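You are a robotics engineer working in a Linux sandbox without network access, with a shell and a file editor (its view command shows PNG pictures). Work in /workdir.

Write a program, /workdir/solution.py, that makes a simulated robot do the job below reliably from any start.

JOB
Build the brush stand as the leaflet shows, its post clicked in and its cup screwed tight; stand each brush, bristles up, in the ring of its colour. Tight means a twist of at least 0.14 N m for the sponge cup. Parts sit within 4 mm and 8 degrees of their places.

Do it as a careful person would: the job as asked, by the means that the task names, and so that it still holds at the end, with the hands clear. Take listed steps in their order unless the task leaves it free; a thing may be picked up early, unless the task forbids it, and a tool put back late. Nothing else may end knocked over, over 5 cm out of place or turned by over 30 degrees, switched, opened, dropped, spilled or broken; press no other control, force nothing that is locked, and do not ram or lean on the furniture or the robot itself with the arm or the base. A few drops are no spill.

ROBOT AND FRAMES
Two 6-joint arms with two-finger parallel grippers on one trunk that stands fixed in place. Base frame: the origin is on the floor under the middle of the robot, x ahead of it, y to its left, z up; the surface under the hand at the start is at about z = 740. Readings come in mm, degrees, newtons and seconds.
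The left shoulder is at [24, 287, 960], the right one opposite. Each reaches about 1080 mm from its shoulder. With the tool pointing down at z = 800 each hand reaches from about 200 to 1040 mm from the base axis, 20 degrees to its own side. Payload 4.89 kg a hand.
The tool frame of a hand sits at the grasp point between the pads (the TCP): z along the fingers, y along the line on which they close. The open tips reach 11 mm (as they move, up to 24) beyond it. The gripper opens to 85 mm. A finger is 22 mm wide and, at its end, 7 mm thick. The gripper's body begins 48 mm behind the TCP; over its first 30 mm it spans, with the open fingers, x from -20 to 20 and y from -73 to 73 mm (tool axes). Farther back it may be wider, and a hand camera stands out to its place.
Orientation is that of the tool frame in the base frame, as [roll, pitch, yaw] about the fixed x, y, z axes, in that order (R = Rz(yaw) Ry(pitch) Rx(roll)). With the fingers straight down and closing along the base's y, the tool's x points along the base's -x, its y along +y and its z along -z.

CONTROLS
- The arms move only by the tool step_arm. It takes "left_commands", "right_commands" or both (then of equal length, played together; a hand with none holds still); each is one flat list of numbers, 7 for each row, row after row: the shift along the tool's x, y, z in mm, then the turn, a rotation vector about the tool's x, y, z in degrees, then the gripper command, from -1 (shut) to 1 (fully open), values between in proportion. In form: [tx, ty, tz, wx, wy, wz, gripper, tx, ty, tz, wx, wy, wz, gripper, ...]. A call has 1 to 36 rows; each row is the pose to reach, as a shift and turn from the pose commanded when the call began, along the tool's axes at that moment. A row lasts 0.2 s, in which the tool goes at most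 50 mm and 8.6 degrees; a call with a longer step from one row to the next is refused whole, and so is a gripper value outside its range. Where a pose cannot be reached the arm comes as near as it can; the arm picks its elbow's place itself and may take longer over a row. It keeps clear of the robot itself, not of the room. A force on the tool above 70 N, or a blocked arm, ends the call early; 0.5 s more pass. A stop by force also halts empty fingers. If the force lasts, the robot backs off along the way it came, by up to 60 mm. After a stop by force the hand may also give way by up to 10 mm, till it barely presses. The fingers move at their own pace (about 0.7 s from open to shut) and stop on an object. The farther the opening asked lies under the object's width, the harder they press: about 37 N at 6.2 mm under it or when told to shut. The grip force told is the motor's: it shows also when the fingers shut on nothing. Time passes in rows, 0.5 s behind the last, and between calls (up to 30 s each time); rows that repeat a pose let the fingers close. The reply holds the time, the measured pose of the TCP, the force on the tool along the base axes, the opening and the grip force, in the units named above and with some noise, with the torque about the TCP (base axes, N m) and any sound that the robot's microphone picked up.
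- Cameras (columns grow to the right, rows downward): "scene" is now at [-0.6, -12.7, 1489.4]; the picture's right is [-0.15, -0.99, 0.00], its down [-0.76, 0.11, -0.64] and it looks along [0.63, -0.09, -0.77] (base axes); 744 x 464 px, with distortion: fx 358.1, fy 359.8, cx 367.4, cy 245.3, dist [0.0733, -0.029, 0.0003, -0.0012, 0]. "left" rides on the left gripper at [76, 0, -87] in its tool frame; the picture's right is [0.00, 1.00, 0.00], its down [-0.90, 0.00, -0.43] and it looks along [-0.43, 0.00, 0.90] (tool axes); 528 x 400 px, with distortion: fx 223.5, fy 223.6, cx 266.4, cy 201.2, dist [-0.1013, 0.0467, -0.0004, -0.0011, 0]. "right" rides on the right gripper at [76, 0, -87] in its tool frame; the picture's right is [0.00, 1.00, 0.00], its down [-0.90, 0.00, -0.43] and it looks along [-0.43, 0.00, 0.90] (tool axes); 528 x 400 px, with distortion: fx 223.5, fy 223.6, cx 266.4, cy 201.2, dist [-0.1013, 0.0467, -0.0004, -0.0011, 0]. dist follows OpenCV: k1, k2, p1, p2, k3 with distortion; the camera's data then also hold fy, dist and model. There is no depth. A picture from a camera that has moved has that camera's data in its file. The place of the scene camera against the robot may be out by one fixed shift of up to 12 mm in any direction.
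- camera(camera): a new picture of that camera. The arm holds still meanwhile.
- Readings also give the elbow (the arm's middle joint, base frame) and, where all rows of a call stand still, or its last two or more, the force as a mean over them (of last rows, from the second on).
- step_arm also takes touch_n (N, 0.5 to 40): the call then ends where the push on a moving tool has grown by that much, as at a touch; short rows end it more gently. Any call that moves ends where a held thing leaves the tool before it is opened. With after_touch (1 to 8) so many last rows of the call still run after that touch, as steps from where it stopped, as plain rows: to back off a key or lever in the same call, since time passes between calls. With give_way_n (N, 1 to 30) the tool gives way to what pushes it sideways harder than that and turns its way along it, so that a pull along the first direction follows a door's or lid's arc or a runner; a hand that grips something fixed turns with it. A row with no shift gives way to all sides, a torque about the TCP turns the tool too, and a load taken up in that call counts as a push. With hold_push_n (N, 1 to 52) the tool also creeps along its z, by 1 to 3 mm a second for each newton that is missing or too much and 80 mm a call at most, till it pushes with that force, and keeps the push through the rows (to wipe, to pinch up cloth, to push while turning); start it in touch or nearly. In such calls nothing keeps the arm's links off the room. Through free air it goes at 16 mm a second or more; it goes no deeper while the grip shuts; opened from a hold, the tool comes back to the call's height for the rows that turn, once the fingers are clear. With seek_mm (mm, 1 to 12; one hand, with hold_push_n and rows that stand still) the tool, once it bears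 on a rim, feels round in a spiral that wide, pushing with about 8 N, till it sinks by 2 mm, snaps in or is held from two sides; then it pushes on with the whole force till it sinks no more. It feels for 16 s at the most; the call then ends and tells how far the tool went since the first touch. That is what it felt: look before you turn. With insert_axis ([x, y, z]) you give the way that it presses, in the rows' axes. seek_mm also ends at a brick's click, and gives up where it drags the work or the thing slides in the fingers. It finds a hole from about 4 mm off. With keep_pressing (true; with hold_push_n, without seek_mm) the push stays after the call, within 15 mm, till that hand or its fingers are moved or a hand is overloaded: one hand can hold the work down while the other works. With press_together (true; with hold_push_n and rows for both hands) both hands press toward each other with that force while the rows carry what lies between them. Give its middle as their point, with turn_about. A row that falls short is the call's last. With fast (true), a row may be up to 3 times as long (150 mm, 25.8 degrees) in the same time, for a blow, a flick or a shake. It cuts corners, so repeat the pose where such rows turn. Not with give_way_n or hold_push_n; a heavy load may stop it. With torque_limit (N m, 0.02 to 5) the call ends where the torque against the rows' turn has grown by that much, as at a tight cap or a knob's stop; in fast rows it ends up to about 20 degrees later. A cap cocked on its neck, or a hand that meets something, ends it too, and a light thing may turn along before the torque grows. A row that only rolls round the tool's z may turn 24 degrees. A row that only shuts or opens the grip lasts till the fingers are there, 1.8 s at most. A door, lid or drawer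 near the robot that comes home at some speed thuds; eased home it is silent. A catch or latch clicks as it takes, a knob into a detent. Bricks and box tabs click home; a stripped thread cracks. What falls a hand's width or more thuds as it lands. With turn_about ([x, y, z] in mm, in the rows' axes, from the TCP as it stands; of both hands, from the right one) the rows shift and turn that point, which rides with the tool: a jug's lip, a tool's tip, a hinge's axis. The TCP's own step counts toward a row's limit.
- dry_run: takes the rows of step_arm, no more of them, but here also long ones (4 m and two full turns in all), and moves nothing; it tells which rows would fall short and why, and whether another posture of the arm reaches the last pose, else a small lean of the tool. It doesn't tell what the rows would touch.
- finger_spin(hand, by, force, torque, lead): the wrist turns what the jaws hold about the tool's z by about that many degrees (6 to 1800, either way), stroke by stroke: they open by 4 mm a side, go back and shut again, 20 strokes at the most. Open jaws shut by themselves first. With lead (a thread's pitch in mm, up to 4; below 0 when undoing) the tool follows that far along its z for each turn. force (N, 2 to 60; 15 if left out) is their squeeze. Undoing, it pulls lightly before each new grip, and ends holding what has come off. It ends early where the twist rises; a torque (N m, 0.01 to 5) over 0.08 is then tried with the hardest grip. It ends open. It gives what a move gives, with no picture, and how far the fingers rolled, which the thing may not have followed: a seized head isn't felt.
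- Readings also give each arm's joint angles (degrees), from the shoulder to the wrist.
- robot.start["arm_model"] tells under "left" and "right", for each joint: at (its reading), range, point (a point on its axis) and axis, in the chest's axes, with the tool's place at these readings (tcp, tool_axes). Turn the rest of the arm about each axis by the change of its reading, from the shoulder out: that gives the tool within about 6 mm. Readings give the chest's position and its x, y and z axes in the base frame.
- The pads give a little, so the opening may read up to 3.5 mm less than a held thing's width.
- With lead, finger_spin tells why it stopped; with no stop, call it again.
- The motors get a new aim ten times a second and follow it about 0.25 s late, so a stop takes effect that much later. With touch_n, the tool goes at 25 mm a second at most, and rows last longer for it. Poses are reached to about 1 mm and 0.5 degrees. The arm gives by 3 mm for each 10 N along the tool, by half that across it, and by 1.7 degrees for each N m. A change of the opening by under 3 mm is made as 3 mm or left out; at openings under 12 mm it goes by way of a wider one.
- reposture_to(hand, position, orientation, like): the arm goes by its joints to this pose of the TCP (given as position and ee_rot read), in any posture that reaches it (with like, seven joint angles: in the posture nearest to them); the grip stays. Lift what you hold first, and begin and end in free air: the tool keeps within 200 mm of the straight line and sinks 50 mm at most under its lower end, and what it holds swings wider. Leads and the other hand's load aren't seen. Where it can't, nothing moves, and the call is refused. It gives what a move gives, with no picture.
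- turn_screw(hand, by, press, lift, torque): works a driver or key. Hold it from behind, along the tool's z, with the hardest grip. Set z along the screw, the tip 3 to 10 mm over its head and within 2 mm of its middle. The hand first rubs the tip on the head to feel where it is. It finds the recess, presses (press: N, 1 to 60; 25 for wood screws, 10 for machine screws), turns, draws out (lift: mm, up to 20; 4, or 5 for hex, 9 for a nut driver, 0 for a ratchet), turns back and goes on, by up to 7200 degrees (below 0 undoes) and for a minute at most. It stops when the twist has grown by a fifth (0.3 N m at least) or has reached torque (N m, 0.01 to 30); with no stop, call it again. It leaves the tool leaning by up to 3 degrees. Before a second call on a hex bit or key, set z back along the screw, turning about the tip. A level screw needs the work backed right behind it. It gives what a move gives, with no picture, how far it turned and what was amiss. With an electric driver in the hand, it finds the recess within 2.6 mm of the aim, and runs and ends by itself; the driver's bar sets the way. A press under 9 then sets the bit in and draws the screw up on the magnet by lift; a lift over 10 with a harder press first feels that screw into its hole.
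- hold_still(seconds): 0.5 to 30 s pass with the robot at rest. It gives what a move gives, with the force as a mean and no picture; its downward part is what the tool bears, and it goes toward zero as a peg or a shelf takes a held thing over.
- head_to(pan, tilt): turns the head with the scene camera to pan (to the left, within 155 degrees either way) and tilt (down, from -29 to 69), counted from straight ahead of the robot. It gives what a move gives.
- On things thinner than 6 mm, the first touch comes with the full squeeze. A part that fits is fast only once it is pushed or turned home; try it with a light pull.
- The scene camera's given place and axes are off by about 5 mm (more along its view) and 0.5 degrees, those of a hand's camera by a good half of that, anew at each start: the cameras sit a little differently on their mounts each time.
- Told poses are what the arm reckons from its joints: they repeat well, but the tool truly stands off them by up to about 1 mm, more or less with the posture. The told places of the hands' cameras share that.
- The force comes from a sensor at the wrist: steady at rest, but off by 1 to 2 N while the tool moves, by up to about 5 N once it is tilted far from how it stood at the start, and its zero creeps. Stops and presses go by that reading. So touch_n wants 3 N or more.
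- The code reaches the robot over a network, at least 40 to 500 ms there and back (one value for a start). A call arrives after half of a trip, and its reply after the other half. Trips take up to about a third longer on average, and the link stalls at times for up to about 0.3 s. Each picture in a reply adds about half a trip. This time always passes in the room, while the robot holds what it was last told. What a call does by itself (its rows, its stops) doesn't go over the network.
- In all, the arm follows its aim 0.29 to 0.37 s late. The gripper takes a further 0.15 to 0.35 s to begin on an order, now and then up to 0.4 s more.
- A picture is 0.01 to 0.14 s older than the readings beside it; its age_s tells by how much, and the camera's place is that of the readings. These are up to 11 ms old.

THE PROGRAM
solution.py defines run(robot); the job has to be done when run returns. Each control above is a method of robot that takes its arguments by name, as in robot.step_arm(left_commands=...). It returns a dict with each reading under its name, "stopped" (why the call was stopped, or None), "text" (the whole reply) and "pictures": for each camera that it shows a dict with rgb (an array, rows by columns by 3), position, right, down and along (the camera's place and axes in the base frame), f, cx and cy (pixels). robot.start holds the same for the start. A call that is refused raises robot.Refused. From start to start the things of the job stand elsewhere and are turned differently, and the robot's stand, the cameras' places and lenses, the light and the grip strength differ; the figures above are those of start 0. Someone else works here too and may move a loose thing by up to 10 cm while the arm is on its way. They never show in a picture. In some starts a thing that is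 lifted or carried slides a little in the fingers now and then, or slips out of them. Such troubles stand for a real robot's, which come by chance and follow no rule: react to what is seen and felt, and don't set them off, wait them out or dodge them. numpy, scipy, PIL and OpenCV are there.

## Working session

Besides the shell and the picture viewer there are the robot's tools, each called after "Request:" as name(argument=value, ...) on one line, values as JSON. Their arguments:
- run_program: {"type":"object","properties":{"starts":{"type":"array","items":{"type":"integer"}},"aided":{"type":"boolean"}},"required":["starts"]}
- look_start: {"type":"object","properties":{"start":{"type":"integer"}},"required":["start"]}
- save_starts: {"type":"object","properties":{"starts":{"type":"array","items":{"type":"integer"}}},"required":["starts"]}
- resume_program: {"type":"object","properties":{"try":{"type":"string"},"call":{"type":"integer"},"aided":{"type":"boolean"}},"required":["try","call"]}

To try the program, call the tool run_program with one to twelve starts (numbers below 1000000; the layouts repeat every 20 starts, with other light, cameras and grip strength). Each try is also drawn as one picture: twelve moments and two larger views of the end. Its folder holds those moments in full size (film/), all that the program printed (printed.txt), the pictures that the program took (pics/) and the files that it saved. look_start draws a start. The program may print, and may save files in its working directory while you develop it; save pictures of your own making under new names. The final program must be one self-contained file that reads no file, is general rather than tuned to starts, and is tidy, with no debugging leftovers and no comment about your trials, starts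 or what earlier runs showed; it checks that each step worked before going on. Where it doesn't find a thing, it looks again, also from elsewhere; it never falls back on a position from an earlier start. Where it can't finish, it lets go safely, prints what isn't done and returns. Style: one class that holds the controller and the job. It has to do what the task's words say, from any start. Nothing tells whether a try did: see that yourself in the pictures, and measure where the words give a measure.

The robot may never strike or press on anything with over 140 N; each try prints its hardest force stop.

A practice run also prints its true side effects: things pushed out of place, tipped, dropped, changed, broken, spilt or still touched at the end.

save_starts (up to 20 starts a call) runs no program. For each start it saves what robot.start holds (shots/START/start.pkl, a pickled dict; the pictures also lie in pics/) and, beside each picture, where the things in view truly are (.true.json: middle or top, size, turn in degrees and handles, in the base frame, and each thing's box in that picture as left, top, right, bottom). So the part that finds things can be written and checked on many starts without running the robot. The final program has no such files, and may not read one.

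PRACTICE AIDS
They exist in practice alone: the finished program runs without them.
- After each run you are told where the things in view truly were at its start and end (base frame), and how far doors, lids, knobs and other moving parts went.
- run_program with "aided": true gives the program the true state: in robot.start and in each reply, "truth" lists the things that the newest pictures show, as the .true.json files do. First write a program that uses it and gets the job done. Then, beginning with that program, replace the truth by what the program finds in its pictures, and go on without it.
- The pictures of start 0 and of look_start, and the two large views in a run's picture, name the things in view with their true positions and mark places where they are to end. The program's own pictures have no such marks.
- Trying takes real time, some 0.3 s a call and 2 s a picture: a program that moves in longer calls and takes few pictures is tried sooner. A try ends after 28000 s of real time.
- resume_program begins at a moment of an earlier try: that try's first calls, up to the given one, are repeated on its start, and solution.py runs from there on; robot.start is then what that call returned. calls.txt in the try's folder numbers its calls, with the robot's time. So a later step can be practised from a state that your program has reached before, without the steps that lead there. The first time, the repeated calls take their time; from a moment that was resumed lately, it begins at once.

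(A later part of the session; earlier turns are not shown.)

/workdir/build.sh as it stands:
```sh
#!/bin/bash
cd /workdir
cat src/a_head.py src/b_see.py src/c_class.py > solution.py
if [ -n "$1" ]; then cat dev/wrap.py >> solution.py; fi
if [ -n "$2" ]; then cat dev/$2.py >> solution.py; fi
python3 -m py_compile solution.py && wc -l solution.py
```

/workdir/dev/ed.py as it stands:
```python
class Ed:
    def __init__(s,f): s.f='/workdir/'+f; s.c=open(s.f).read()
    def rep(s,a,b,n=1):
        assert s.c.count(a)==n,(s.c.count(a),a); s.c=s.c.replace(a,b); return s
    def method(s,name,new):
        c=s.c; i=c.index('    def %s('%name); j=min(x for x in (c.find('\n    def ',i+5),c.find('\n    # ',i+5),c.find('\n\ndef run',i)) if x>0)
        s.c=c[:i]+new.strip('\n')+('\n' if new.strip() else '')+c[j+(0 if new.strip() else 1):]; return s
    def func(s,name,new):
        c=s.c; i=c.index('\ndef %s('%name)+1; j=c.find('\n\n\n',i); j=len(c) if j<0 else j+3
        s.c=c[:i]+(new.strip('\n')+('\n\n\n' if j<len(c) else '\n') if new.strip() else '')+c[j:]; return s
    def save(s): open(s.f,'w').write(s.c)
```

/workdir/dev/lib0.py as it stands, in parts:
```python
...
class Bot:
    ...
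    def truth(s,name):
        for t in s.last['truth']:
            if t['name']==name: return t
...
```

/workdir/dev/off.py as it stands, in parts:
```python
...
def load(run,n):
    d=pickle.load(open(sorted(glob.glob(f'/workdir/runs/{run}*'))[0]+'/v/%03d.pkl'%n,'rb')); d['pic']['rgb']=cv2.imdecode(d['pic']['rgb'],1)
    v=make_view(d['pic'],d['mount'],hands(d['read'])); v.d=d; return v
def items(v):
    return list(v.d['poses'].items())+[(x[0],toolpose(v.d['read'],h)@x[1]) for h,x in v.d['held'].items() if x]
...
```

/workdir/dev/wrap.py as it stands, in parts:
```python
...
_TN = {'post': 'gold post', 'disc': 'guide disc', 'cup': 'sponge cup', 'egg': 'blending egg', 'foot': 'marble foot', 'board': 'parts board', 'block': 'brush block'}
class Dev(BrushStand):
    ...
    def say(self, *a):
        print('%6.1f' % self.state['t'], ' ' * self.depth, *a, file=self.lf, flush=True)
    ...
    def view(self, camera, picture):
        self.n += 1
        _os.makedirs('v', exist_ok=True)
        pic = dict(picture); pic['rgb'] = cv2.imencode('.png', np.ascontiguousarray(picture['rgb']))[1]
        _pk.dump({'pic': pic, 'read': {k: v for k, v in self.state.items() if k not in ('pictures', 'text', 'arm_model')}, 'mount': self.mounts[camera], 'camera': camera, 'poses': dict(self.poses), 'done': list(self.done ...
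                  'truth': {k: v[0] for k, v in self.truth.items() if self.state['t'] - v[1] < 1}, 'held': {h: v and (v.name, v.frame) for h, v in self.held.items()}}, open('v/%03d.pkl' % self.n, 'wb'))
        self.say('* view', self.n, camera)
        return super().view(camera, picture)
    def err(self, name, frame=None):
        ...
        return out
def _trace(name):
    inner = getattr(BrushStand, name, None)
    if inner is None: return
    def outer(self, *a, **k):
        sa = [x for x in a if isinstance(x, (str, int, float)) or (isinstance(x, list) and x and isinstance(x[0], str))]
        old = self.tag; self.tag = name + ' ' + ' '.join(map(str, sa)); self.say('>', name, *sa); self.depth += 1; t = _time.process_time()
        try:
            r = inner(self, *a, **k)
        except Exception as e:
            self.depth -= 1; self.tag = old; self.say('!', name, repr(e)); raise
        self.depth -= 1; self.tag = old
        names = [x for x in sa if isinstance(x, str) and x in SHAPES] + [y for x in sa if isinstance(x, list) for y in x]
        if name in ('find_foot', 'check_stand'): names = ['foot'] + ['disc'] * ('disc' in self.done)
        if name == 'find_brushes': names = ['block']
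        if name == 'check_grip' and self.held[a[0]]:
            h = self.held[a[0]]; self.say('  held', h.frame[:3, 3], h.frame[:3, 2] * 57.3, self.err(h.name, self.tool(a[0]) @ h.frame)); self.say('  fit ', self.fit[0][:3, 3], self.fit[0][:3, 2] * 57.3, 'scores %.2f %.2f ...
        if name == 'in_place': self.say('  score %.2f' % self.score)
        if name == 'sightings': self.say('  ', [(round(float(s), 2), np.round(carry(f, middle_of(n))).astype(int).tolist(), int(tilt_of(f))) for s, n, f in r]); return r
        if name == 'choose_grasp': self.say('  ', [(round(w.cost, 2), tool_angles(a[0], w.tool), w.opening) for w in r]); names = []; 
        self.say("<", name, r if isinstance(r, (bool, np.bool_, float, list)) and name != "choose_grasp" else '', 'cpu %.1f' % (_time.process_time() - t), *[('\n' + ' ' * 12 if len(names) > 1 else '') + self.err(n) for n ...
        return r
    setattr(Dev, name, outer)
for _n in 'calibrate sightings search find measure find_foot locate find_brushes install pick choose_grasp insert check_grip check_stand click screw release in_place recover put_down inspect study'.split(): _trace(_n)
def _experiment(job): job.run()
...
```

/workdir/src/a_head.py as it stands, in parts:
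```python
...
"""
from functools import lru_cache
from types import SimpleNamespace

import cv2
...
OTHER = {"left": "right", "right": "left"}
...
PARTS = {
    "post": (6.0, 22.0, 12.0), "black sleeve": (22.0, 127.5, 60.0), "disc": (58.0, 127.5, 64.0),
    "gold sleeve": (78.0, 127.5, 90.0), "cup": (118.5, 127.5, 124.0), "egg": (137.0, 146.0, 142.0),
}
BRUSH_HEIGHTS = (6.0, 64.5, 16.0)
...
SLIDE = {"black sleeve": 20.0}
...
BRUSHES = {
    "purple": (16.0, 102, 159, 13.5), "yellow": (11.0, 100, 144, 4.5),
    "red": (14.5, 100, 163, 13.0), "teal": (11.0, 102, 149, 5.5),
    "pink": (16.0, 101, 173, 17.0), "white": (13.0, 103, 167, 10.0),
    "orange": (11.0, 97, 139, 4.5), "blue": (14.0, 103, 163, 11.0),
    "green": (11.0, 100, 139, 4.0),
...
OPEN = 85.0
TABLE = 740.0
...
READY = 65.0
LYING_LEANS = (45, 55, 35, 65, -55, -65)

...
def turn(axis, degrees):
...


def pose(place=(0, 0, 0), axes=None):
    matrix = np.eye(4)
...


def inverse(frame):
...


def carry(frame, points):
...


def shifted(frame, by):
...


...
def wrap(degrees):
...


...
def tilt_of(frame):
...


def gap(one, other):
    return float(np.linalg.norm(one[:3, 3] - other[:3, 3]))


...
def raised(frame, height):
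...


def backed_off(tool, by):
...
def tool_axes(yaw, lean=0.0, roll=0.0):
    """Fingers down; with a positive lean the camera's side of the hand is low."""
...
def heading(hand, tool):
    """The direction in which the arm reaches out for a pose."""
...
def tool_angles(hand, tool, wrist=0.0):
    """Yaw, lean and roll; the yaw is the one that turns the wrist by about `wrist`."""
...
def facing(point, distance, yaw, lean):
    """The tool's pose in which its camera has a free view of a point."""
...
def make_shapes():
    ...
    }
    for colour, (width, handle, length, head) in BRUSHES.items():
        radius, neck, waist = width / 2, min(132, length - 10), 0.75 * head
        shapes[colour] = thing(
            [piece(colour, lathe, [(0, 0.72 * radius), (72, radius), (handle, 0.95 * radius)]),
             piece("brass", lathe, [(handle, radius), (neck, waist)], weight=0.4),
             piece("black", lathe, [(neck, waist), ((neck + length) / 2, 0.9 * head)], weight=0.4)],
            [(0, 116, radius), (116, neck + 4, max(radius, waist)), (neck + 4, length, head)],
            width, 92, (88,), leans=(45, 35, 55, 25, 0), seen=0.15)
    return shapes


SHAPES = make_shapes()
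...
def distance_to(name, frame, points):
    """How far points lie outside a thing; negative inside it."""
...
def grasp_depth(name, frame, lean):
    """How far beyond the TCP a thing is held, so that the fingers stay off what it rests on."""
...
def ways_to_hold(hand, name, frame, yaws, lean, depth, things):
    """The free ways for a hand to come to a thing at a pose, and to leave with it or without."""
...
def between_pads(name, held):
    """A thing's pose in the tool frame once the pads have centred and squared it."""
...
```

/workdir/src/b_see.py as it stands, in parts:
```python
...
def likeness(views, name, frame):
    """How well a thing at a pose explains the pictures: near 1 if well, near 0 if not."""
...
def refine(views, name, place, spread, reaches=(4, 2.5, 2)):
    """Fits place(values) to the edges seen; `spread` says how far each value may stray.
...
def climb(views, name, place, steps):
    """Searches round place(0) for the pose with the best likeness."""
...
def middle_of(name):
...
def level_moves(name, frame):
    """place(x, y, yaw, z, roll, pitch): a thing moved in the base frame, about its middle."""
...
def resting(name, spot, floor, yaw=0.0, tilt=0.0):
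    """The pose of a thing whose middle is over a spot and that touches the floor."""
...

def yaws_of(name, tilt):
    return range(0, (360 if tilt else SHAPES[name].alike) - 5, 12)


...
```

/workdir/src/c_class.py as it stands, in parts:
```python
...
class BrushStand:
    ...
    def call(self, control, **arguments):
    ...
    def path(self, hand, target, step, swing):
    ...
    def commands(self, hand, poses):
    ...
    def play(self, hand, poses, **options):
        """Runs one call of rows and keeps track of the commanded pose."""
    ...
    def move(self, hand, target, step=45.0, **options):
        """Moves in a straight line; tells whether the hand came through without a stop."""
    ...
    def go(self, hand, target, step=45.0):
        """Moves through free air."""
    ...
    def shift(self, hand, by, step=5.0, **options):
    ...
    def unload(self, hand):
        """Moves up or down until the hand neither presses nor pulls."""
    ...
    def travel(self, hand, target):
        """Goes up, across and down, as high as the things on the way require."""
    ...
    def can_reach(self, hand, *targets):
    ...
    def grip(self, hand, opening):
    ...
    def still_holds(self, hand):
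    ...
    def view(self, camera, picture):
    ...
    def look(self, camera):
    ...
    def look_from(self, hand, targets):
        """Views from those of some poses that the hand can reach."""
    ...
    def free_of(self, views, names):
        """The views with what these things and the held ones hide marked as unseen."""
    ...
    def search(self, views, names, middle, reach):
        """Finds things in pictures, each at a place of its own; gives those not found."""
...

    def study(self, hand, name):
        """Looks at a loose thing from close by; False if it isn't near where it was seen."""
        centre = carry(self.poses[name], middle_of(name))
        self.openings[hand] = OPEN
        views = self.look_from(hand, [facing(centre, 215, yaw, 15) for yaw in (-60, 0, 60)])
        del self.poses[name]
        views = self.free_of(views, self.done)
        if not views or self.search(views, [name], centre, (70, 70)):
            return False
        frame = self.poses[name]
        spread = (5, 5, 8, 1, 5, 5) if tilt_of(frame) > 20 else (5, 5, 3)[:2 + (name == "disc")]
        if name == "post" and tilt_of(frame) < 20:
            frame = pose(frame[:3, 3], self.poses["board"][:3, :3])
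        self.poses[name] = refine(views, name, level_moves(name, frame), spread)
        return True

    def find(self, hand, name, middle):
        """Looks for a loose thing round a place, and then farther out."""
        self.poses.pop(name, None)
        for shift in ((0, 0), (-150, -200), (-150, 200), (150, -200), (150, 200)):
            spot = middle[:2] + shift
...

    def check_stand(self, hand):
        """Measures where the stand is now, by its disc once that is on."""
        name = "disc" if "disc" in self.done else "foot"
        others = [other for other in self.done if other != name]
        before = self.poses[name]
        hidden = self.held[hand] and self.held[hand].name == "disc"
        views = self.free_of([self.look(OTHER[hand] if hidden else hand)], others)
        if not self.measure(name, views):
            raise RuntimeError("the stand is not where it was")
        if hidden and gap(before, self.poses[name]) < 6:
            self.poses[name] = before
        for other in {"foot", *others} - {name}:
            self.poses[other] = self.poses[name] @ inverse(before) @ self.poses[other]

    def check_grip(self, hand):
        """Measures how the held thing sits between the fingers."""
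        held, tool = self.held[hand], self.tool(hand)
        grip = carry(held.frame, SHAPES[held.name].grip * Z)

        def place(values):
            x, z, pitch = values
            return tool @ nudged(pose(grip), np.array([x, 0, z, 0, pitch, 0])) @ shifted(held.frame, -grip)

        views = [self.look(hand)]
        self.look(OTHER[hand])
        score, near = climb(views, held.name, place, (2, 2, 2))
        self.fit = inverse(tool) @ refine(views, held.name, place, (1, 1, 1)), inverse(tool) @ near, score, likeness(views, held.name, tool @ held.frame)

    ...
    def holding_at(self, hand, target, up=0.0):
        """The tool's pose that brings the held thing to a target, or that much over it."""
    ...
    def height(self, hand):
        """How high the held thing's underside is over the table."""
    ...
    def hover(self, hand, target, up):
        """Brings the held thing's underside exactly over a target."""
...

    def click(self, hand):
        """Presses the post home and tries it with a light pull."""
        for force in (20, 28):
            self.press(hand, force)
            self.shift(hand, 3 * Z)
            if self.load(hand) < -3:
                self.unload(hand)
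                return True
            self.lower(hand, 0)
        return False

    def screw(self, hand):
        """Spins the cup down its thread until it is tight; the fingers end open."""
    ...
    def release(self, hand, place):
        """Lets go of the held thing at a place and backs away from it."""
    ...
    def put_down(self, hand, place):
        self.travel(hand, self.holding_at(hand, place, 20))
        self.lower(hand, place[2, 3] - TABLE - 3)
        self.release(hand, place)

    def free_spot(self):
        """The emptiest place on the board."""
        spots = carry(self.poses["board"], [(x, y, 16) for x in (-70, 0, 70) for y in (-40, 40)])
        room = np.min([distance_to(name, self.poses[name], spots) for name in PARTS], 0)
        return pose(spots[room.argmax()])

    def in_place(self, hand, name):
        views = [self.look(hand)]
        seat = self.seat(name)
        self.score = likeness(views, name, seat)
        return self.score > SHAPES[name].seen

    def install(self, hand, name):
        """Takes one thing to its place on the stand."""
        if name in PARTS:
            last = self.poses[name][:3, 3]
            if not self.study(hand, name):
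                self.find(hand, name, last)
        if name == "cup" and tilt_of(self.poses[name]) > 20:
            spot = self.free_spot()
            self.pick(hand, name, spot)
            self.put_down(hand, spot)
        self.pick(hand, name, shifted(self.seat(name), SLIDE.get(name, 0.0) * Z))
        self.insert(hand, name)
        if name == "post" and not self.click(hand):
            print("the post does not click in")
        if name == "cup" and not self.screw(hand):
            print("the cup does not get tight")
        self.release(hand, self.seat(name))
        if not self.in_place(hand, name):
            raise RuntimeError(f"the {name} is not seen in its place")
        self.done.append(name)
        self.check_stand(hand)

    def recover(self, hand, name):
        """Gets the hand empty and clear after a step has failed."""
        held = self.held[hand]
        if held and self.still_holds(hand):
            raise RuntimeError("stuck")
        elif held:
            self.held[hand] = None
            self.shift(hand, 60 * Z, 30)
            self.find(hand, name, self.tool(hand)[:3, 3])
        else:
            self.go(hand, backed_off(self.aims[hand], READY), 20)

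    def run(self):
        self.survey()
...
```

View /workdir/pics/a.png

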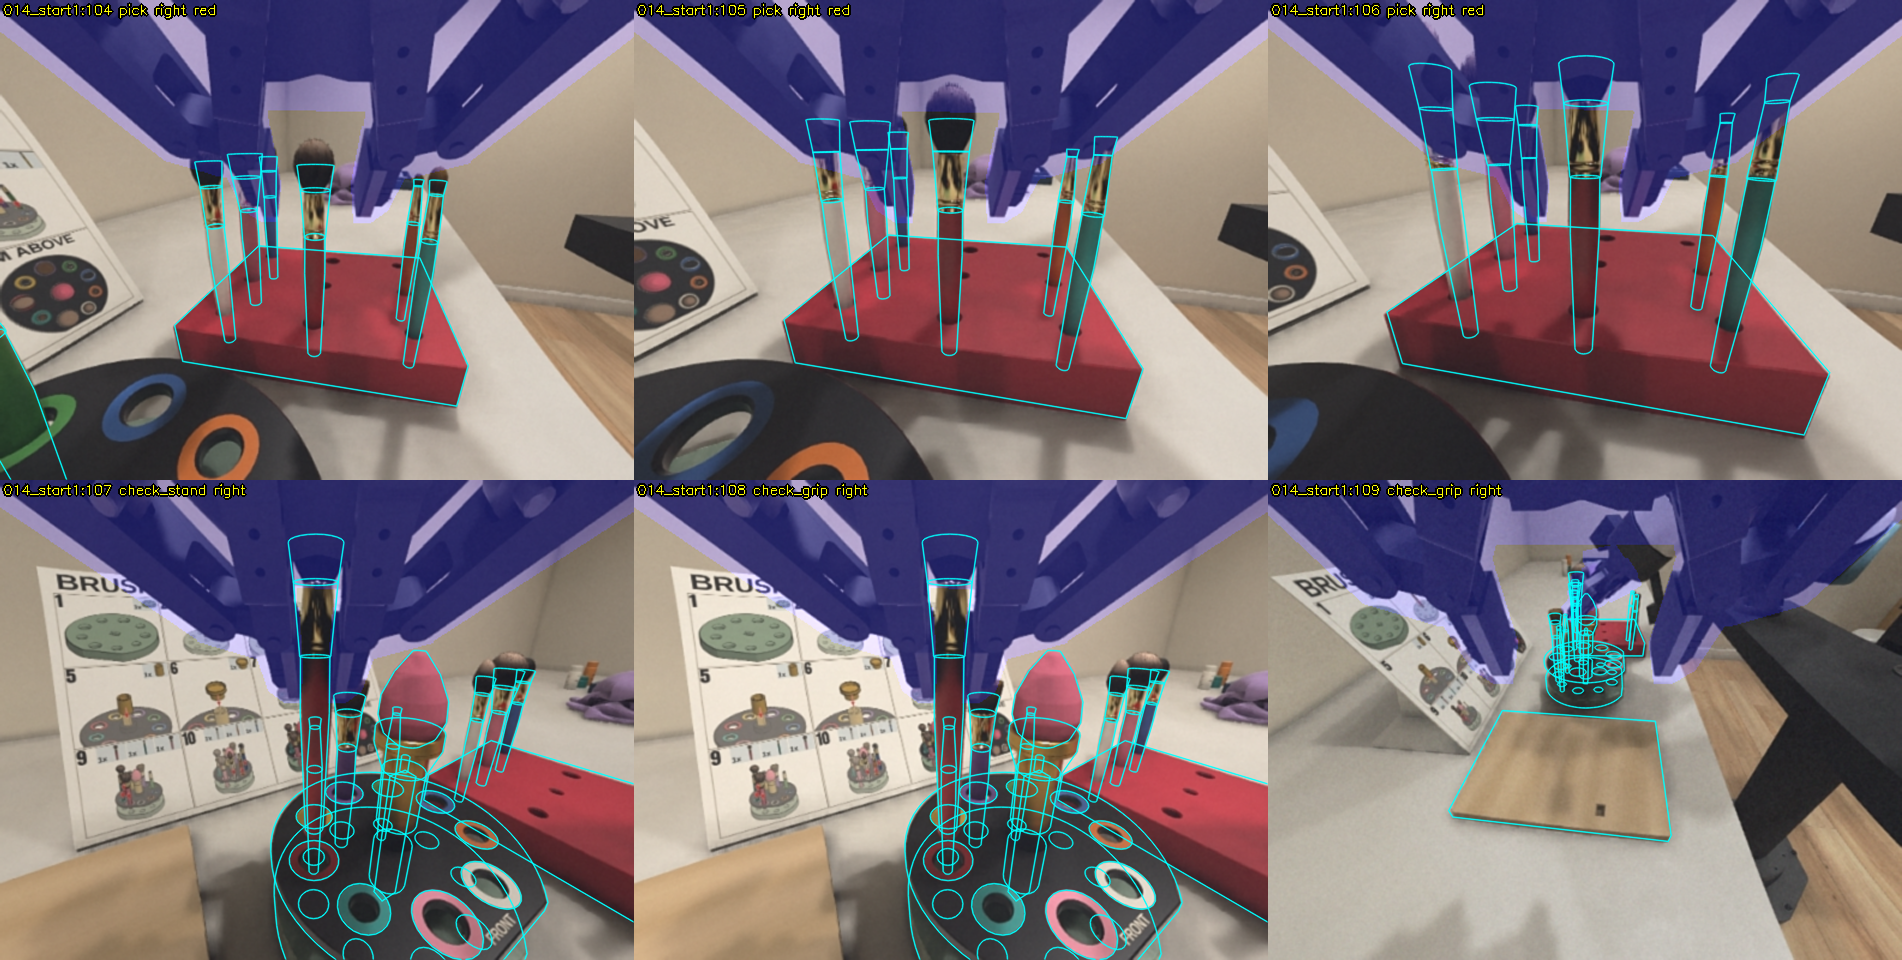

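```bash
cd /workdir && grep -n " 66[0-9]\.\| 659\." runs/014_start1/calls.txt | cut -c1-140; sed -n 753,772p runs/014_start1/log.txt | cut -c1-200; cat dev/e5.py
```

```text
382:382 659.9 s step_arm
383:383 660.2 s camera
384:384 660.8 s camera
385:385 661.2 s camera
386:386 663.2 s step_arm
387:387 664.7 s step_arm
388:388 666.2 s step_arm
389:389 667.8 s step_arm
 659.9     * view 107 right
 659.9     > measure disc
 659.9     < measure True cpu 0.1 disc [575.8  -1.2 808. ] yaw -0.4 tilt 0.0 | err [-0.2 -1.2  0. ] yaw 0.0 tilt 0
 659.9    < check_stand  cpu 0.1 
            foot [575.8  -1.2 751. ] yaw -0.4 tilt 0.0 | err [-0.2 -1.2  0. ] yaw 0.0 tilt 0 
            disc [575.8  -1.2 808. ] yaw -0.4 tilt 0.0 | err [-0.2 -1.2  0. ] yaw 0.0 tilt 0
 659.9    > check_grip right
 659.9     * view 108 right
 659.9     * view 109 left
 659.9      held [66.5 -0.  79.6] [-40.6   0.  -40.4] red [583.3  58.1 911.1] yaw 44.3 tilt 0.2 | err [ 3.3 -1.9  0.1] yaw 49.0 tilt 0
 659.9      fit  [68.6  0.  77.8] [-41.5  -0.  -39.6] scores 0.61 0.60
 659.9    < check_grip  cpu 0.1
 663.2    . step r [575.4  63.4 916.4] [-30.4  45.   -0.2] F [-0.6 -0.2  0.8] g 15.1 21.8   
 664.7    . step r [574.4  63.2 914.1] [-30.4  45.   -0.2] F [-0.8  0.1  0.4] g 15.1 21.3   
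 666.2    . step r [574.4  62.3 912. ] [-30.4  45.   -0.2] F [-0.8  0.   0.7] g 15.1 22.0   
 667.8    . step r [574.7  62.1 905.2] [-30.4  45.   -0.2] F [-0.4  0.4  0.5] g 15.1 21.9 {'touch_n': 4} stopped in row 4 (right hand): TOUCH ['heard: pop']
 670.9    . step r [575.3  62.  865. ] [-30.5  45.3  -0.2] F [-1.3  0.1  1.7] g 14.8 21.8 {'touch_n': 7} stopped in row 11 (right hand): TOUCH 
 672.3    . step r [575.5  61.8 864.3] [-30.3  45.1   0.1] F [-1.3  0.   0.5] g 15.1 21.8 {'touch_n': 7} stopped in row 3 (right hand): TOUCH 
 674.0    . step r [574.8  62.5 933.7] [-30.3  45.2   0.1] F [-0.5  0.1  0.4] g 15.1 21.5   
 674.0    > check_stand right
def _experiment(job):
    h='left'; R=job.robot
    def step(v, n=2, **k):
        r=job.call('step_arm', left_commands=[float(x) for x in (list(v)+[1])*n], **k); return job.tool(h)
    step([0,0,40,0,0,0],3); T0=job.tool(h); cum=np.zeros(6)
    def show(T): 
        d=inverse(T0)@T; print(np.round(cum,2).tolist(), np.round(d[:3,3],2).tolist(), np.round(Rotation.from_matrix(d[:3,:3]).as_rotvec(degrees=True),2).tolist(), job.state['left_joint angles'], file=job.lf)
    for ax,d in ((0,.3),(1,.3),(2,.3),(4,.15)):
        for s in [1]*7+[-1]*9:
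            v=np.zeros(6); v[ax]=s*d; cum+=v; show(step(v))
    for i in range(4): show(step(np.zeros(6),4))
    rng=np.random.default_rng(0)
    for i in range(10):
        v=np.zeros(6); v[:3]=rng.uniform(-20,20,3); step(v); step(-v,3); show(job.tool(h))
```

```bash
cd /workdir && cat > dev/e6.py <<'E'
def _experiment(job):
    h='right'; job.openings[h]=0; job.h=h
    job.shift(h, np.array([1.0,6.0,0]))
    for i in range(22):
        job.play(h, [shifted(job.aims[h], -1.0*Z)]*3)
        r=job.call('hold_still', seconds=0.5)
        if r['right_contact_force'][2]>22: break
    job.look(h); job.look('left')
E
./build.sh dev e6
```

```text
1291 solution.py
```

Request:
resume_program(try="014_start1", call=388, aided=true)

```text
start 1: the program ran to its end; ended at 731 s after 47 calls; force stops 0; side effects: tidy blush is still touched; picture: runs/015_start1/film.png
truly, at the start (base frame, mm): black sleeve middle [446.0, 270.0, 774.0], turned 137.0 degrees; guide disc middle [634.0, 233.0, 766.0], turned -91.0 degrees; gold sleeve middle [495.0, 239.0, 776.0], turned 170.0 degrees; blending egg middle [466.0, 167.0, 783.0], turned -91.0 degrees; pink powder brush middle [620.0, -222.0, 832.0], turned -85.0 degrees; teal crease brush middle [465.0, -175.0, 820.0], turned -85.0 degrees; red blush brush middle [540.0, -169.0, 828.0], turned -85.0 degrees; yellow shadow brush middle [475.0, -294.0, 818.0], turned -85.0 degrees; purple buffing brush middle [550.0, -288.0, 826.0], turned -85.0 degrees; green brow brush middle [545.0, -228.0, 816.0], turned -85.0 degrees; blue contour brush middle [625.0, -282.0, 828.0], turned -85.0 degrees; orange smudge brush middle [470.0, -235.0, 816.0], turned -85.0 degrees; white highlight brush middle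 [615.0, -162.0, 830.0], turned -85.0 degrees; gold post middle [531.0, 313.0, 805.0], turned -91.0 degrees; sponge cup middle [440.0, 365.0, 758.0], turned 44.0 degrees; parts board middle [582.0, 234.0, 748.0], turned -91.0 degrees
truly, at the end (base frame, mm): guide disc middle [575.0, 5.0, 810.0], turned -90.0 degrees; gold sleeve middle [571.0, 9.0, 841.0], turned 125.0 degrees; blending egg middle [569.0, 16.0, 907.0], turned -107.0 degrees; pink powder brush middle [620.0, -222.0, 832.0], turned -85.0 degrees; teal crease brush middle [465.0, -175.0, 820.0], turned -85.0 degrees; red blush brush middle [580.0, 67.0, 874.0], turned -36.0 degrees; yellow shadow brush middle [617.0, 41.0, 818.0], turned 169.0 degrees; purple buffing brush middle [631.0, 4.0, 826.0], turned -57.0 degrees; green brow brush middle [617.0, -35.0, 816.0], turned -40.0 degrees; blue contour brush middle [625.0, -282.0, 828.0], turned -85.0 degrees; orange smudge brush middle [470.0, -235.0, 816.0], turned -85.0 degrees; white highlight brush middle [615.0, -162.0, 830.0], turned -85.0 degrees; sponge cup middle [570.0, 12.0, 875.0], turned -100.0 degrees; marble foot middle [576.0, 0.0, 751.0], turned -90.0 degrees; parts board middle [582.0, 234.0, 748.0], turned -91.0 degrees; brush stand leaflet middle [842.0, 15.0, 873.0], turned -90.0 degrees
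real 70 cpu 1
```

```bash
cd /workdir && grep -v "step r.*[^]]$" runs/015_start1/log.txt | sed 's/  */ /g' | cut -c1-150 | head -40; grep -c . runs/015_start1/log.txt; grep heard runs/015_start1/log.txt
```

```text
 670.7 . hold r [576.4 68.2 910.8] [-30.4 45. -0.2] F [-1. -0.1 0.3] g 15.1 21.6 {'seconds': 0.5} 
 673.5 . hold r [576.3 68.1 909.8] [-30.4 45. -0.2] F [-1. -0.7 0.4] g 15.1 22.1 {'seconds': 0.5} 
 676.4 . hold r [576.2 68.1 908.6] [-30.4 45. -0.2] F [-1. -0.7 0.5] g 15.1 21.3 {'seconds': 0.5} 
 679.2 . hold r [576.5 68. 907.6] [-30.4 45. -0.2] F [-0.9 -0.8 0.1] g 15.1 21.4 {'seconds': 0.5} 
 682.0 . hold r [576.3 68.1 906.6] [-30.4 45. -0.2] F [-1.1 -0.6 0.9] g 15.1 21.3 {'seconds': 0.5} 
 684.8 . hold r [576.3 68. 905.9] [-30.4 45. -0.2] F [-1.3 -0.5 2.1] g 15.1 21.5 {'seconds': 0.5} 
 687.6 . hold r [576.1 68.1 905.7] [-30.4 45.1 -0.2] F [-1.2 -0.3 3.3] g 15.1 22.1 {'seconds': 0.5} 
 690.4 . hold r [576. 68.2 905.5] [-30.4 45.1 -0.2] F [-1.2 -0.7 5.3] g 15.1 21.9 {'seconds': 0.5} 
 693.2 . hold r [576.1 68.4 905.2] [-30.4 45.2 -0.2] F [-1.2 -0.8 7.5] g 14.8 21.6 {'seconds': 0.5} 
 696.0 . hold r [576. 68.5 905.2] [-30.4 45.2 -0.2] F [-1.6 -0.7 7.2] g 14.8 22.3 {'seconds': 0.5} 
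 698.9 . hold r [576. 68.7 905. ] [-30.4 45.3 -0.2] F [-1.5 -1.1 9.5] g 14.8 22.0 {'seconds': 0.5} 
 700.4 . step r [575.5 68.2 900.2] [-30.4 45. -0.1] F [-1.3 0.2 1.8] g 14.8 22.1 ['heard: pop']
 701.7 . hold r [575.5 68.2 900.2] [-30.4 45. -0.2] F [-1.3 0.1 1.4] g 14.8 21.6 {'seconds': 0.5} 
 704.5 . hold r [575.5 68.4 899.6] [-30.4 45. -0.2] F [-1.1 0. 2.4] g 14.8 21.9 {'seconds': 0.5} 
 707.3 . hold r [575.5 68.6 898.9] [-30.4 45.1 -0.2] F [-1. -0.3 4.3] g 14.8 22.1 {'seconds': 0.5} 
 710.1 . hold r [575.5 68.7 898.6] [-30.4 45.2 -0.2] F [-1.1 -0.5 5.2] g 14.8 21.6 {'seconds': 0.5} 
 713.0 . hold r [575.7 68.7 898.2] [-30.5 45.2 -0.2] F [-1.1 -0.3 5.4] g 14.8 21.9 {'seconds': 0.5} 
 716.0 . hold r [576. 68.5 897.6] [-30.5 45.2 -0.1] F [-0.8 -0.1 7.5] g 14.8 22.2 {'seconds': 0.5} 
 718.8 . hold r [576.1 68.6 897.3] [-30.5 45.2 -0.1] F [-0.4 -0.1 7.6] g 14.8 22.1 {'seconds': 0.5} 
 721.5 . hold r [576.4 68.8 896.6] [-30.6 45.3 0. ] F [-0.4 -0.3 8.9] g 14.8 21.8 {'seconds': 0.5} 
 724.4 . hold r [575.7 68.7 895.8] [-30.7 45.3 0.1] F [0.2 0.3 9.3] g 14.8 21.9 {'seconds': 0.5} 
 727.1 . hold r [576.4 68.1 894.5] [-30.7 45.4 0.2] F [0.4 0.4 9.8] g 14.8 21.4 {'seconds': 0.5} 
 730.0 . hold r [576.5 68.5 894. ] [-30.7 45.4 0.2] F [-0.1 0.4 9.5] g 14.8 21.7 {'seconds': 0.5} 
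 730.0 * view 1 right
 730.0 * view 2 left
47
 700.4  . step r [575.5  68.2 900.2] [-30.4  45.   -0.1] F [-1.3  0.2  1.8] g 14.8 22.1   ['heard: pop']
```

```bash
cd /workdir
grep -n "study\|choose" runs/014_start17/log.txt | tail -5 | cut -c1-200; python3 - <<'E'
import json,glob
for s in (1,4,8,9,10,13,15,17):
    T={}
    for f in glob.glob(f'/workdir/shots/{s}/pics/*.true.json'):
        d=json.load(open(f)); d=d['things'] if isinstance(d,dict) and 'things' in d else d
        for t in d: T[t['name']]=t
    print(s,[(n,t['centre'],t['yaw'],t['tilt']) for n,t in T.items() if t['tilt']>40 and 'leaf' not in n], T.get('parts board',{}).get('centre'))
E
cat > dev/e7.py <<'E'
def _experiment(job):
    h='left'; job.h=h
    job.go(h, pose((450,250,1000), tool_axes(0)))
    why={}
    for spot in ((296,207),(300,60),(330,400),(750,420)):
        for lean in (45,65,-65,80,-80):
            row=''
            for yaw in range(0,360,30):
                f=resting('egg',np.array(spot,float),TABLE,yaw,95)
                tool=backed_off(f@pose(26*Z,tool_axes(0 if lean>0 else 180,lean)),10)
                w=abs(wrap(tool_angles(h,tool)[0]-heading(h,tool)))
                ts=[shifted(tool,150*Z),backed_off(tool,READY),tool]
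                above=raised(ts[0],max(job.aims[h][2,3],ts[0][2,3]))
                t=job.robot.dry_run(**job.commands(h,job.path(h,above,250,60)+ts))['text']
                if 'fall short' in t:
                    k=''.join(c for c in t if not c.isdigit())[:260]; why.setdefault(k,(chr(97+len(why)),t)); row+=why[k][0]
                else: row+='.'
                row+='w' if w>160 else ' '
            print(spot,'%4d'%lean,row,file=job.lf)
    for c,t in why.values(): print(c,t[:330].replace('\n',' | '),file=job.lf)
E
./build.sh dev e7
```

```text
484: 405.5    ! choose_grasp RuntimeError('there is no free way to take the egg')
491: 415.1   > study left egg
504: 428.2   < study True cpu 0.4 egg [296.3 206.6 759.1] yaw -178.1 tilt 98.5 | err [ 1.3 -1.4  1.1] yaw 165.0 tilt 98
506: 428.2    > choose_grasp left egg
507: 428.2    ! choose_grasp RuntimeError('there is no free way to take the egg')
1 [('sponge cup', [440.0, 365.0, 758.0], 44.0, 69)] [582.0, 234.0, 748.0]
4 [('sponge cup', [533.0, 316.0, 758.0], -165.0, 68)] None
8 [('black sleeve', [505.0, 274.0, 753.0], 90.0, 90)] None
9 [('gold sleeve', [369.0, 232.0, 754.0], 81.0, 90)] [537.0, 194.0, 748.0]
10 [('blending egg', [334.0, 98.0, 757.0], -94.0, 113)] [529.0, 161.0, 748.0]
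13 [('black sleeve', [483.0, 326.0, 754.0], 32.0, 90)] None
15 [('blending egg', [409.0, 137.0, 761.0], -79.0, 77)] None
17 [('blending egg', [295.0, 208.0, 758.0], 75.0, 98)] [476.0, 290.0, 748.0]
1303 solution.py
```

Request:
run_program(starts=[17], aided=true)

```text
start 17: the program ran to its end; ended at 15 s after 241 calls; force stops 0; side effects: none; picture: runs/016_start17/film.png
truly, at the start (base frame, mm): black sleeve middle [416.0, 207.0, 774.0], turned 176.0 degrees; guide disc middle [528.0, 290.0, 766.0], turned -90.0 degrees; gold sleeve middle [406.0, 272.0, 776.0], turned -67.0 degrees; blending egg middle [295.0, 208.0, 758.0], turned 75.0 degrees; pink powder brush middle [553.0, -171.0, 832.0], turned -85.0 degrees; teal crease brush middle [398.0, -123.0, 820.0], turned -85.0 degrees; red blush brush middle [473.0, -117.0, 828.0], turned -85.0 degrees; yellow shadow brush middle [408.0, -243.0, 818.0], turned -85.0 degrees; purple buffing brush middle [483.0, -237.0, 826.0], turned -85.0 degrees; green brow brush middle [478.0, -177.0, 816.0], turned -85.0 degrees; blue contour brush middle [558.0, -231.0, 828.0], turned -85.0 degrees; orange smudge brush middle [403.0, -183.0, 816.0], turned -85.0 degrees; white highlight brush middle [548.0, -111.0, 830.0], turned -85.0 degrees; gold post middle [423.0, 368.0, 805.0], turned -90.0 degrees; sponge cup middle [342.0, 388.0, 769.0], turned 108.0 degrees; parts board middle [476.0, 290.0, 748.0], turned -90.0 degrees
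truly, at the end (base frame, mm): black sleeve middle [416.0, 207.0, 774.0], turned 176.0 degrees; guide disc middle [528.0, 290.0, 766.0], turned -90.0 degrees; gold sleeve middle [406.0, 272.0, 776.0], turned -67.0 degrees; blending egg middle [295.0, 208.0, 758.0], turned 75.0 degrees; pink powder brush middle [553.0, -171.0, 832.0], turned -85.0 degrees; teal crease brush middle [398.0, -123.0, 820.0], turned -85.0 degrees; red blush brush middle [473.0, -117.0, 828.0], turned -85.0 degrees; yellow shadow brush middle [408.0, -243.0, 818.0], turned -85.0 degrees; purple buffing brush middle [483.0, -237.0, 826.0], turned -85.0 degrees; green brow brush middle [478.0, -177.0, 816.0], turned -85.0 degrees; blue contour brush middle [558.0, -231.0, 828.0], turned -85.0 degrees; orange smudge brush middle [403.0, -183.0, 816.0], turned -85.0 degrees; white highlight brush middle [548.0, -111.0, 830.0], turned -85.0 degrees; gold post middle [423.0, 368.0, 805.0], turned -90.0 degrees; sponge cup middle [342.0, 388.0, 769.0], turned 108.0 degrees; parts board middle [476.0, 290.0, 748.0], turned -90.0 degrees
real 25 cpu 1
```

```bash
cd /workdir && tail -n +2 runs/016_start17/log.txt | head -34 | cut -c1-300
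```

```text
(296, 207)   45 . . . a b c d . . . . . 
(296, 207)   65 . . . e a f f . . . . . 
(296, 207)  -65 gw. . h a f a . . . . .w
(296, 207)   80 . . . . e ewi . . . . . 
(296, 207)  -80 gw. . . j j k . . . . .w
(300, 60)   45 . . . a l mwn . . . . . 
(300, 60)   65 . . . . . own . . . . . 
(300, 60)  -65 n . . . . . . . . . .wow
(300, 60)   80 . . . . . own . . . . . 
(300, 60)  -80 n . . . . . . . . . .wow
(330, 400)   45 . . . . p q r swd . . . 
(330, 400)   65 . . . . f b t dwa . . . 
(330, 400)  -65 .wgw. . f b b d a . . . 
(330, 400)   80 . . . . a a a awa . . . 
(330, 400)  -80 .wuw. . a a a a a . . . 
(750, 420)   45 g u . . . . .w. . . . u 
(750, 420)   65 . . . . . . .w. . . . . 
(750, 420)  -65 .w.w. . . . . . . . . . 
(750, 420)   80 . . . . . . .w. . . . . 
(750, 420)  -80 .w.w. . . . . . . . . . 
a left hand would fall short: row 5, 6 (row 5: the arm would meet the robot's body; short by 43.0 mm and 0.0 degrees; another posture of the arm reaches the last pose)
b left hand would fall short: row 4, 5, 6, 7 (row 4: the arm would meet the robot's body; short by 11.0 mm and 9.0 degrees; no clear posture reaches the last pose from here; it does with the tool turned by [-5.0, 8.0, -11.0] degrees about the base axes)
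c left hand would fall short: row 5, 6, 7 (row 5: the arm would meet the robot's body; short by 85.0 mm and 2.0 degrees; no clear posture reaches the last pose from here; it does with the tool turned by [-1.0, 25.0, -16.0] degrees about the base axes)
d left hand would fall short: row 6, 7, 8 (row 6: the arm would meet the robot's body; short by 23.0 mm and 98.0 degrees; no clear posture reaches the last pose from here; it does with the tool turned by [10.0, 0.0, 11.0] degrees about the base axes)
e left hand would fall short: row 5, 6 (row 5: the arm would meet the robot's body; short by 20.0 mm and 0.0 degrees; no clear posture reaches the last pose from here; it does with the tool turned by [0.0, -13.0, 7.0] degrees about the base axes)
f left hand would fall short: row 5, 6, 7 (row 5: the arm would meet the robot's body; short by 26.0 mm and 0.0 degrees; another posture of the arm reaches the last pose)
g left hand would fall short: row 5, 6, 7, 8 (row 5: joint 6 at its end (1 is at the shoulder); short by 3.0 mm and 17.0 degrees; another posture of the arm reaches the last pose)
h left hand would fall short: row 5, 6 (row 5: the arm would meet the robot's body; short by 20.0 mm and 0.0 degrees; no clear posture reaches the last pose from here; it does with the tool turned by [0.0, 13.0, -7.0] degrees about the base axes)
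i left hand would fall short: row 6, 7, 8 (row 6: joint 6 at its end (1 is at the shoulder); short by 5.0 mm and 23.0 degrees; no clear posture reaches the last pose from here; it does with the tool turned by [14.0, 0.0, 4.0] degrees about the base axes)
j left hand would fall short: row 5, 6 (row 5: the arm would meet the robot's body; short by 19.0 mm and 0.0 degrees; no clear posture reaches the last pose from here; it does with the tool turned by [-7.0, 13.0, -4.0] degrees about the base axes)
k left hand would fall short: row 5 (row 5: the arm would meet the robot's body; short by 49.0 mm and 0.0 degrees; no clear posture reaches the last pose from here; it does with the tool turned by [-14.0, 0.0, -4.0] degrees about the base axes)
l left hand would fall short: row 5, 6, 7 (row 5: the arm would meet the robot's body; short by 41.0 mm and 0.0 degrees; no clear posture reaches the last pose from here; it does with the tool turned by [-6.0, -11.0, 8.0] degrees about the base axes)
m left hand would fall short: row 4, 5, 6, 7, 8 (row 4: joint 6 at its end (1 is at the shoulder); short by 7.0 mm and 34.0 degrees; no clear posture reaches the last pose from here; it does with the tool turned by [8.0, -5.0, 11.0] degrees about the base axes)
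n left hand would fall short: row 6, 7, 8 (row 6: joint 6 at its end (1 is at the shoulder); short by 10.0 mm and 42.0 degrees; another posture of the arm reaches the last pose)
```

```bash
cd /workdir
cat > /tmp/p1.py <<'E'
exec(open('/workdir/dev/ed.py').read())
a=Ed('src/a_head.py')
a.rep("width, 92, (88,)","width, 85, (88,)")
a.rep("LYING_LEANS = (45, 55, 35, 65, -55, -65)","LYING_LEANS = (45, 55, 35, 65, -55, -65)")
a.save()
b=Ed('src/b_see.py')
b.rep('''def yaws_of(name, tilt):''','''def levelled(name, frame):
    """The same lying thing, with its y axis level."""
    middle, (x, y, _) = carry(frame, middle_of(name)), frame[:3, 2]
    axes = turn(Z, np.degrees(np.arctan2(y, x))) @ turn(Y, tilt_of(frame))
    return pose(middle - axes @ middle_of(name), axes)


def yaws_of(name, tilt):''')
b.save()
c=Ed('src/c_class.py')
c.method('press','''
    def feel(self, hand, reach):
        """Feels round for a hole with the held thing, then takes the push off again."""
        aim = self.aims[hand]
        self.play(hand, [aim] * 3, hold_push_n=8, seek_mm=reach,
                  insert_axis=[float(value) for value in -aim[2, :3]])
        self.unload(hand)
''')
c.method('study','''
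    def study(self, hand, name):
        """Looks at a loose thing from close by; False if it isn't near where it was seen."""
        centre = carry(self.poses[name], middle_of(name))
        self.openings[hand] = OPEN
        views = self.look_from(hand, [facing(centre, 215, yaw, 15) for yaw in (-60, 0, 60)])
        del self.poses[name]
        views = self.free_of(views, self.done)
        if not views or self.search(views, [name], centre, (70, 70)):
            return False
        frame = self.poses[name]
        if lies(frame):
            frame = levelled(name, refine(views, name, level_moves(name, frame), (5, 5, 8, 1, 5, 5)))
        else:
            if name == "post":
                frame = pose(frame[:3, 3], self.poses["board"][:3, :3])
            frame = refine(views, name, level_moves(name, frame), (5, 5, 3)[:2 + (name == "disc")])
        self.poses[name] = frame
        return True
''')
c.method('measure','''
    def measure(self, name, views, riders=()):
        """Fits a resting thing anew and moves along the things that stand in it.

        False if the last of the views doesn't show it there."""
        frame = before = self.poses[name]
        turns = name in ("foot", "disc", "block") or lies(frame)
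        score, near = climb(views[-1:], name, level_moves(name, frame), (3, 3, 3)[:2 + turns])
        if score < SHAPES[name].seen:
            return False
        if gap(near, frame) > 5:
            frame, views = near, views[-1:]
        self.poses[name] = refine(views, name, level_moves(name, frame), (5, 5, 5)[:2 + turns])
        for rider in riders:
            self.poses[rider] = self.poses[name] @ inverse(before) @ self.poses[rider]
        return True

    def in_block(self):
        """The brushes that stand in the block."""
        return [name for name in BRUSHES if name in self.poses and not lies(self.poses[name])
                and distance_to("block", self.poses["block"], self.poses[name][None, :3, 3])[0] < 0]

    def confirm(self, name, views):
        """Measures a thing that the hand is coming to; a brush is best placed by its block."""
        standing = self.in_block()
        if name not in standing:
            return self.measure(name, views)
        return (self.measure("block", self.free_of(views, standing + self.done), standing)
                and likeness(views[-1:], name, self.poses[name]) > SHAPES[name].seen)
''')
c.method('check_stand','''
    def check_stand(self, hand):
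        """Measures where the stand is now, by its disc once that is on."""
        name = "disc" if "disc" in self.done else "foot"
        others = [other for other in self.done if other != name]
        before = dict(self.poses)
        hidden = self.held[hand] and self.held[hand].name == "disc"
        views = self.free_of([self.look(OTHER[hand] if hidden else hand)], others)
        if not self.measure(name, views, {"foot", *others} - {name}):
            raise RuntimeError("the stand is not where it was")
        if hidden and gap(before[name], self.poses[name]) < 6:
            self.poses = before
''')
c.method('check_grip','''
    def check_grip(self, hand):
        """Measures how the held thing sits between the fingers."""
        self.look(hand)
''')
c.method('choose_grasp','''
    def choose_grasp(self, hand, name, targets):
        """The best pair of ways to take a thing and to set it down at one of some targets."""
        shape, frame, pairs = SHAPES[name], self.poses[name], []
        every = range(0, 360, 180 if name == "post" else 15)
        frames, leans = [frame], LYING_LEANS if lies(frame) else shape.leans
        if lies(targets[0]):
            leans = [side * (tilt_of(frame) + more) for more in (0, 15, -15, 30) for side in (1, -1)]
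        elif lies(frame) and "sleeve" in name:
            frames.append(frame @ pose(shape.length * Z, turn(X, 180)))
        for frame, (rank, lean) in product(frames, enumerate(leans)):
            depth, above = grasp_depth(name, frame, lean), [0 if lean > 0 else 180]
            takes = ways_to_hold(hand, name, frame, above if lies(frame) else every, lean, depth,
                                 self.poses)
            for order, target in enumerate(targets if takes else []):
                puts = ways_to_hold(hand, name, target, above if lies(target) else every, lean,
                                    depth, self.poses)
                pairs += [(take.cost + put.cost + 0.04 * (rank + order), take, put)
                          for take in takes for put in puts if (put.yaw - take.yaw) % shape.alike == 0]
        for _, *ways in sorted(pairs, key=lambda pair: pair[0]):
            if all(self.in_reach(hand, way) for way in ways):
                return ways
        return None

    def in_reach(self, hand, way):
        if way.in_reach is None:
            way.in_reach = self.can_reach(hand, shifted(way.tool, 150 * Z),
                                          backed_off(way.tool, READY), way.tool)
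        return way.in_reach
''')
c.method('pick','''
    def pick(self, hand, name, targets):
        """Takes a thing, looking at it on the way in; gives the target that the grip suits."""
        ways = self.choose_grasp(hand, name, targets)
        if not ways:
            return None
        take, put = ways
        self.poses[name] = take.tool @ inverse(take.grasp)
        self.openings[hand] = take.opening
        self.travel(hand, backed_off(take.tool, READY))
        views = []
        for back in (30, 0, None):
            views.append(self.look(hand))
            if not self.confirm(name, views):
                raise RuntimeError(f"the {name} is not where it was")
            tool = self.poses[name] @ take.grasp
            if gap(tool, take.tool) > 7:
                raise RuntimeError(f"the {name} has moved")
            if back is not None and not self.move(hand, backed_off(tool, back), 8, touch_n=5):
                raise RuntimeError(f"something is in the way to the {name}")
        origin = self.poses.pop(name)
        self.held[hand] = SimpleNamespace(
            name=name, frame=between_pads(name, inverse(self.tool(hand)) @ origin), origin=origin,
            spin=pose(axes=turn(Z, put.yaw - take.yaw)), opening=put.opening)
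        self.grip(hand, 31 if name == "egg" else 0)
        if not self.shift(hand, 16 * Z, touch_n=5):
            self.shift(hand, (tool[2, 3] - self.aims[hand][2, 3]) * Z)
            self.release(hand, origin)
            raise RuntimeError(f"the {name} does not come up")
        return put.tool @ inverse(put.grasp)
''')
c.method('lower','''
    def lower(self, hand, height, force=4, step=5.0):
        """Lowers the held thing to a height, or until it touches."""
        return self.shift(hand, (height - self.height(hand)) * Z, step, touch_n=force)
''')
c.method('insert','''
    def enter_ring(self, hand):
        """Eases a brush's tip through the disc, which bears only a light touch."""
        for _ in range(3):
            if self.lower(hand, BRUSH_HEIGHTS[1] - 9, 3, 1.0):
                return True
        return False

    def insert(self, hand, name):
        """Brings the held thing over its place and down into it."""
        seat, entry, limit = PARTS.get(name, BRUSH_HEIGHTS)
        goal = seat + SLIDE.get(name, -4.0)
        for attempt in range(3):
            self.travel(hand, self.holding_at(hand, self.seat(name), entry - seat + 25))
            self.check_stand(hand)
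            self.check_grip(hand)
            self.hover(hand, self.seat(name), entry - seat + 4)
            if name in BRUSHES and not self.enter_ring(hand):
                continue
            self.lower(hand, goal)
            for _ in range(2):
                if limit < self.height(hand):
                    self.lower(hand, goal, 6, 2.0)
            at_foot = self.height(hand) < 26
            if self.height(hand) > limit and (at_foot or name in PARTS):
                self.feel(hand, 2.5 if name in BRUSHES else 4)
                self.lower(hand, goal)
            if self.height(hand) <= limit:
                return
        raise RuntimeError(f"the {name} does not go in")
''')
c.method('click','''
    def click(self, hand):
        """Presses the post home and tries it with a light pull."""
        for force in (20, 28):
            self.lower(hand, -15, force, 1.0)
            self.unload(hand)
            self.shift(hand, 3 * Z)
            if self.load(hand) < -3:
                self.unload(hand)
                return True
        return False
''')
c.method('free_spot','''
    def free_places(self, name, tilt):
        """Poses for a thing on the emptiest parts of the board; lying, it points away."""
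        spots = carry(self.poses["board"], [(x, y, 16) for x in (0, -60, 60) for y in (0, -45, 45)])
        if tilt and SHAPES[name].length > 100:
            spots = spots[:1]
        others = [other for other in PARTS if other in self.poses and other != name]
        room = np.min([distance_to(other, self.poses[other], spots) for other in others + ["foot"]], 0)
        return [resting(name, spots[index], spots[index, 2], yaw, tilt)
                for index in np.argsort(-np.minimum(room, 90), kind="stable")[:2]
                for yaw in ((60, -60, 0) if tilt else (0,))]
''')
c.method('in_place','''
    def in_place(self, hand, name):
        return likeness([self.look(hand)], name, self.seat(name)) > 0.6 * SHAPES[name].seen

    def fetch(self, hand, name):
        """Takes a thing so that it can be fitted, setting it down more handily first if need be."""
        for _ in range(3):
            if name not in self.in_block():
                last = self.poses[name][:3, 3]
                if not self.study(hand, name):
                    self.find(hand, name, last)
            frame = self.poses[name]
            if name == "cup" and lies(frame):
                place = self.pick(hand, name, self.free_places(name, 0))
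            elif self.pick(hand, name, [shifted(self.seat(name), SLIDE.get(name, 0.0) * Z)]) is None:
                place = None
            else:
                return
            if place is None and lies(frame):
                place = self.pick(hand, name, self.free_places(name, tilt_of(frame)))
            if place is None:
                break
            self.put_down(hand, place)
        raise RuntimeError(f"there is no free way to take the {name}")
''')
c.method('install','''
    def install(self, hand, name):
        """Takes one thing to its place on the stand."""
        if not self.held[hand]:
            self.fetch(hand, name)
        self.insert(hand, name)
        if name == "post" and not self.click(hand):
            print("the post does not click in")
        if name == "cup" and not self.screw(hand):
            print("the cup does not get tight")
        self.release(hand, self.seat(name))
        if not self.in_place(hand, name):
            raise RuntimeError(f"the {name} is not seen in its place")
        self.done.append(name)
        self.check_stand(hand)
''')
c.method('recover','''
    def recover(self, hand, name):
        """Gets the hand clear after a step has failed."""
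        held = self.held[hand]
        if held and self.still_holds(hand):
            self.shift(hand, 40 * Z, touch_n=6)
        elif held:
            self.held[hand] = None
            self.shift(hand, 60 * Z, 30)
            self.find(hand, name, self.tool(hand)[:3, 3])
        else:
            self.go(hand, backed_off(self.aims[hand], READY), 20)
''')
c.rep("self.lower(hand, place[2, 3] - TABLE - 3)","self.lower(hand, place[2, 3] - TABLE - 3, 3, 2.0)")
c.save()
a=Ed('src/a_head.py')
a.rep("from functools import lru_cache\n","from functools import lru_cache\nfrom itertools import product\n")
a.rep("def gap(one, other):",'''def lies(frame):
    return tilt_of(frame) > 20


def gap(one, other):''')
a.save()
w=Ed('dev/wrap.py')
w.rep("; self.say('  fit ', self.fit[0][:3, 3], self.fit[0][:3, 2] * 57.3, 'scores %.2f %.2f' % self.fit[2:])","; _aid(self, a[0])")
w.rep("        if name == 'in_place': self.say('  score %.2f' % self.score)\n","        if name == 'in_place': self.say('  score %.2f' % likeness([self.last], a[1], self.seat(a[1])))\n")
w.rep("        return super().view(camera, picture)","        self.last = super().view(camera, picture); return self.last")
w.rep("for w in r])","for w in r or []])")
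w.rep("put_down inspect study","put_down inspect study fetch")
w.rep("def _trace(name):",'''AID = False
def _aid(self, hand):
    h = self.held[hand]; name = h.name
    t = [v for k, v in self.truth.items() if k == _TN.get(name, name) or (name in BRUSHES and k.startswith(name + ' '))]
    if not t or self.state['t'] - t[0][1] > 1: return
    T = self.tool(hand) @ h.frame; d = t[0][0]['centre'] - carry(T, middle_of(name) + (4 * X if name == 'disc' else 0))
    if np.linalg.norm(d) > 3.2 or t[0][0]['tilt'] > 1:
        self.say('  SLID', name, 'tool axes', d @ self.tool(hand)[:3, :3], 'tilt', t[0][0]['tilt']); self.look(OTHER[hand])
        if AID: h.frame = inverse(self.tool(hand)) @ shifted(T, d)
def _trace(name):''')
w.save()
E
python3 /tmp/p1.py && echo 'AID = True' > dev/e8.py && ./build.sh dev e8
```

```text
1343 solution.py
```

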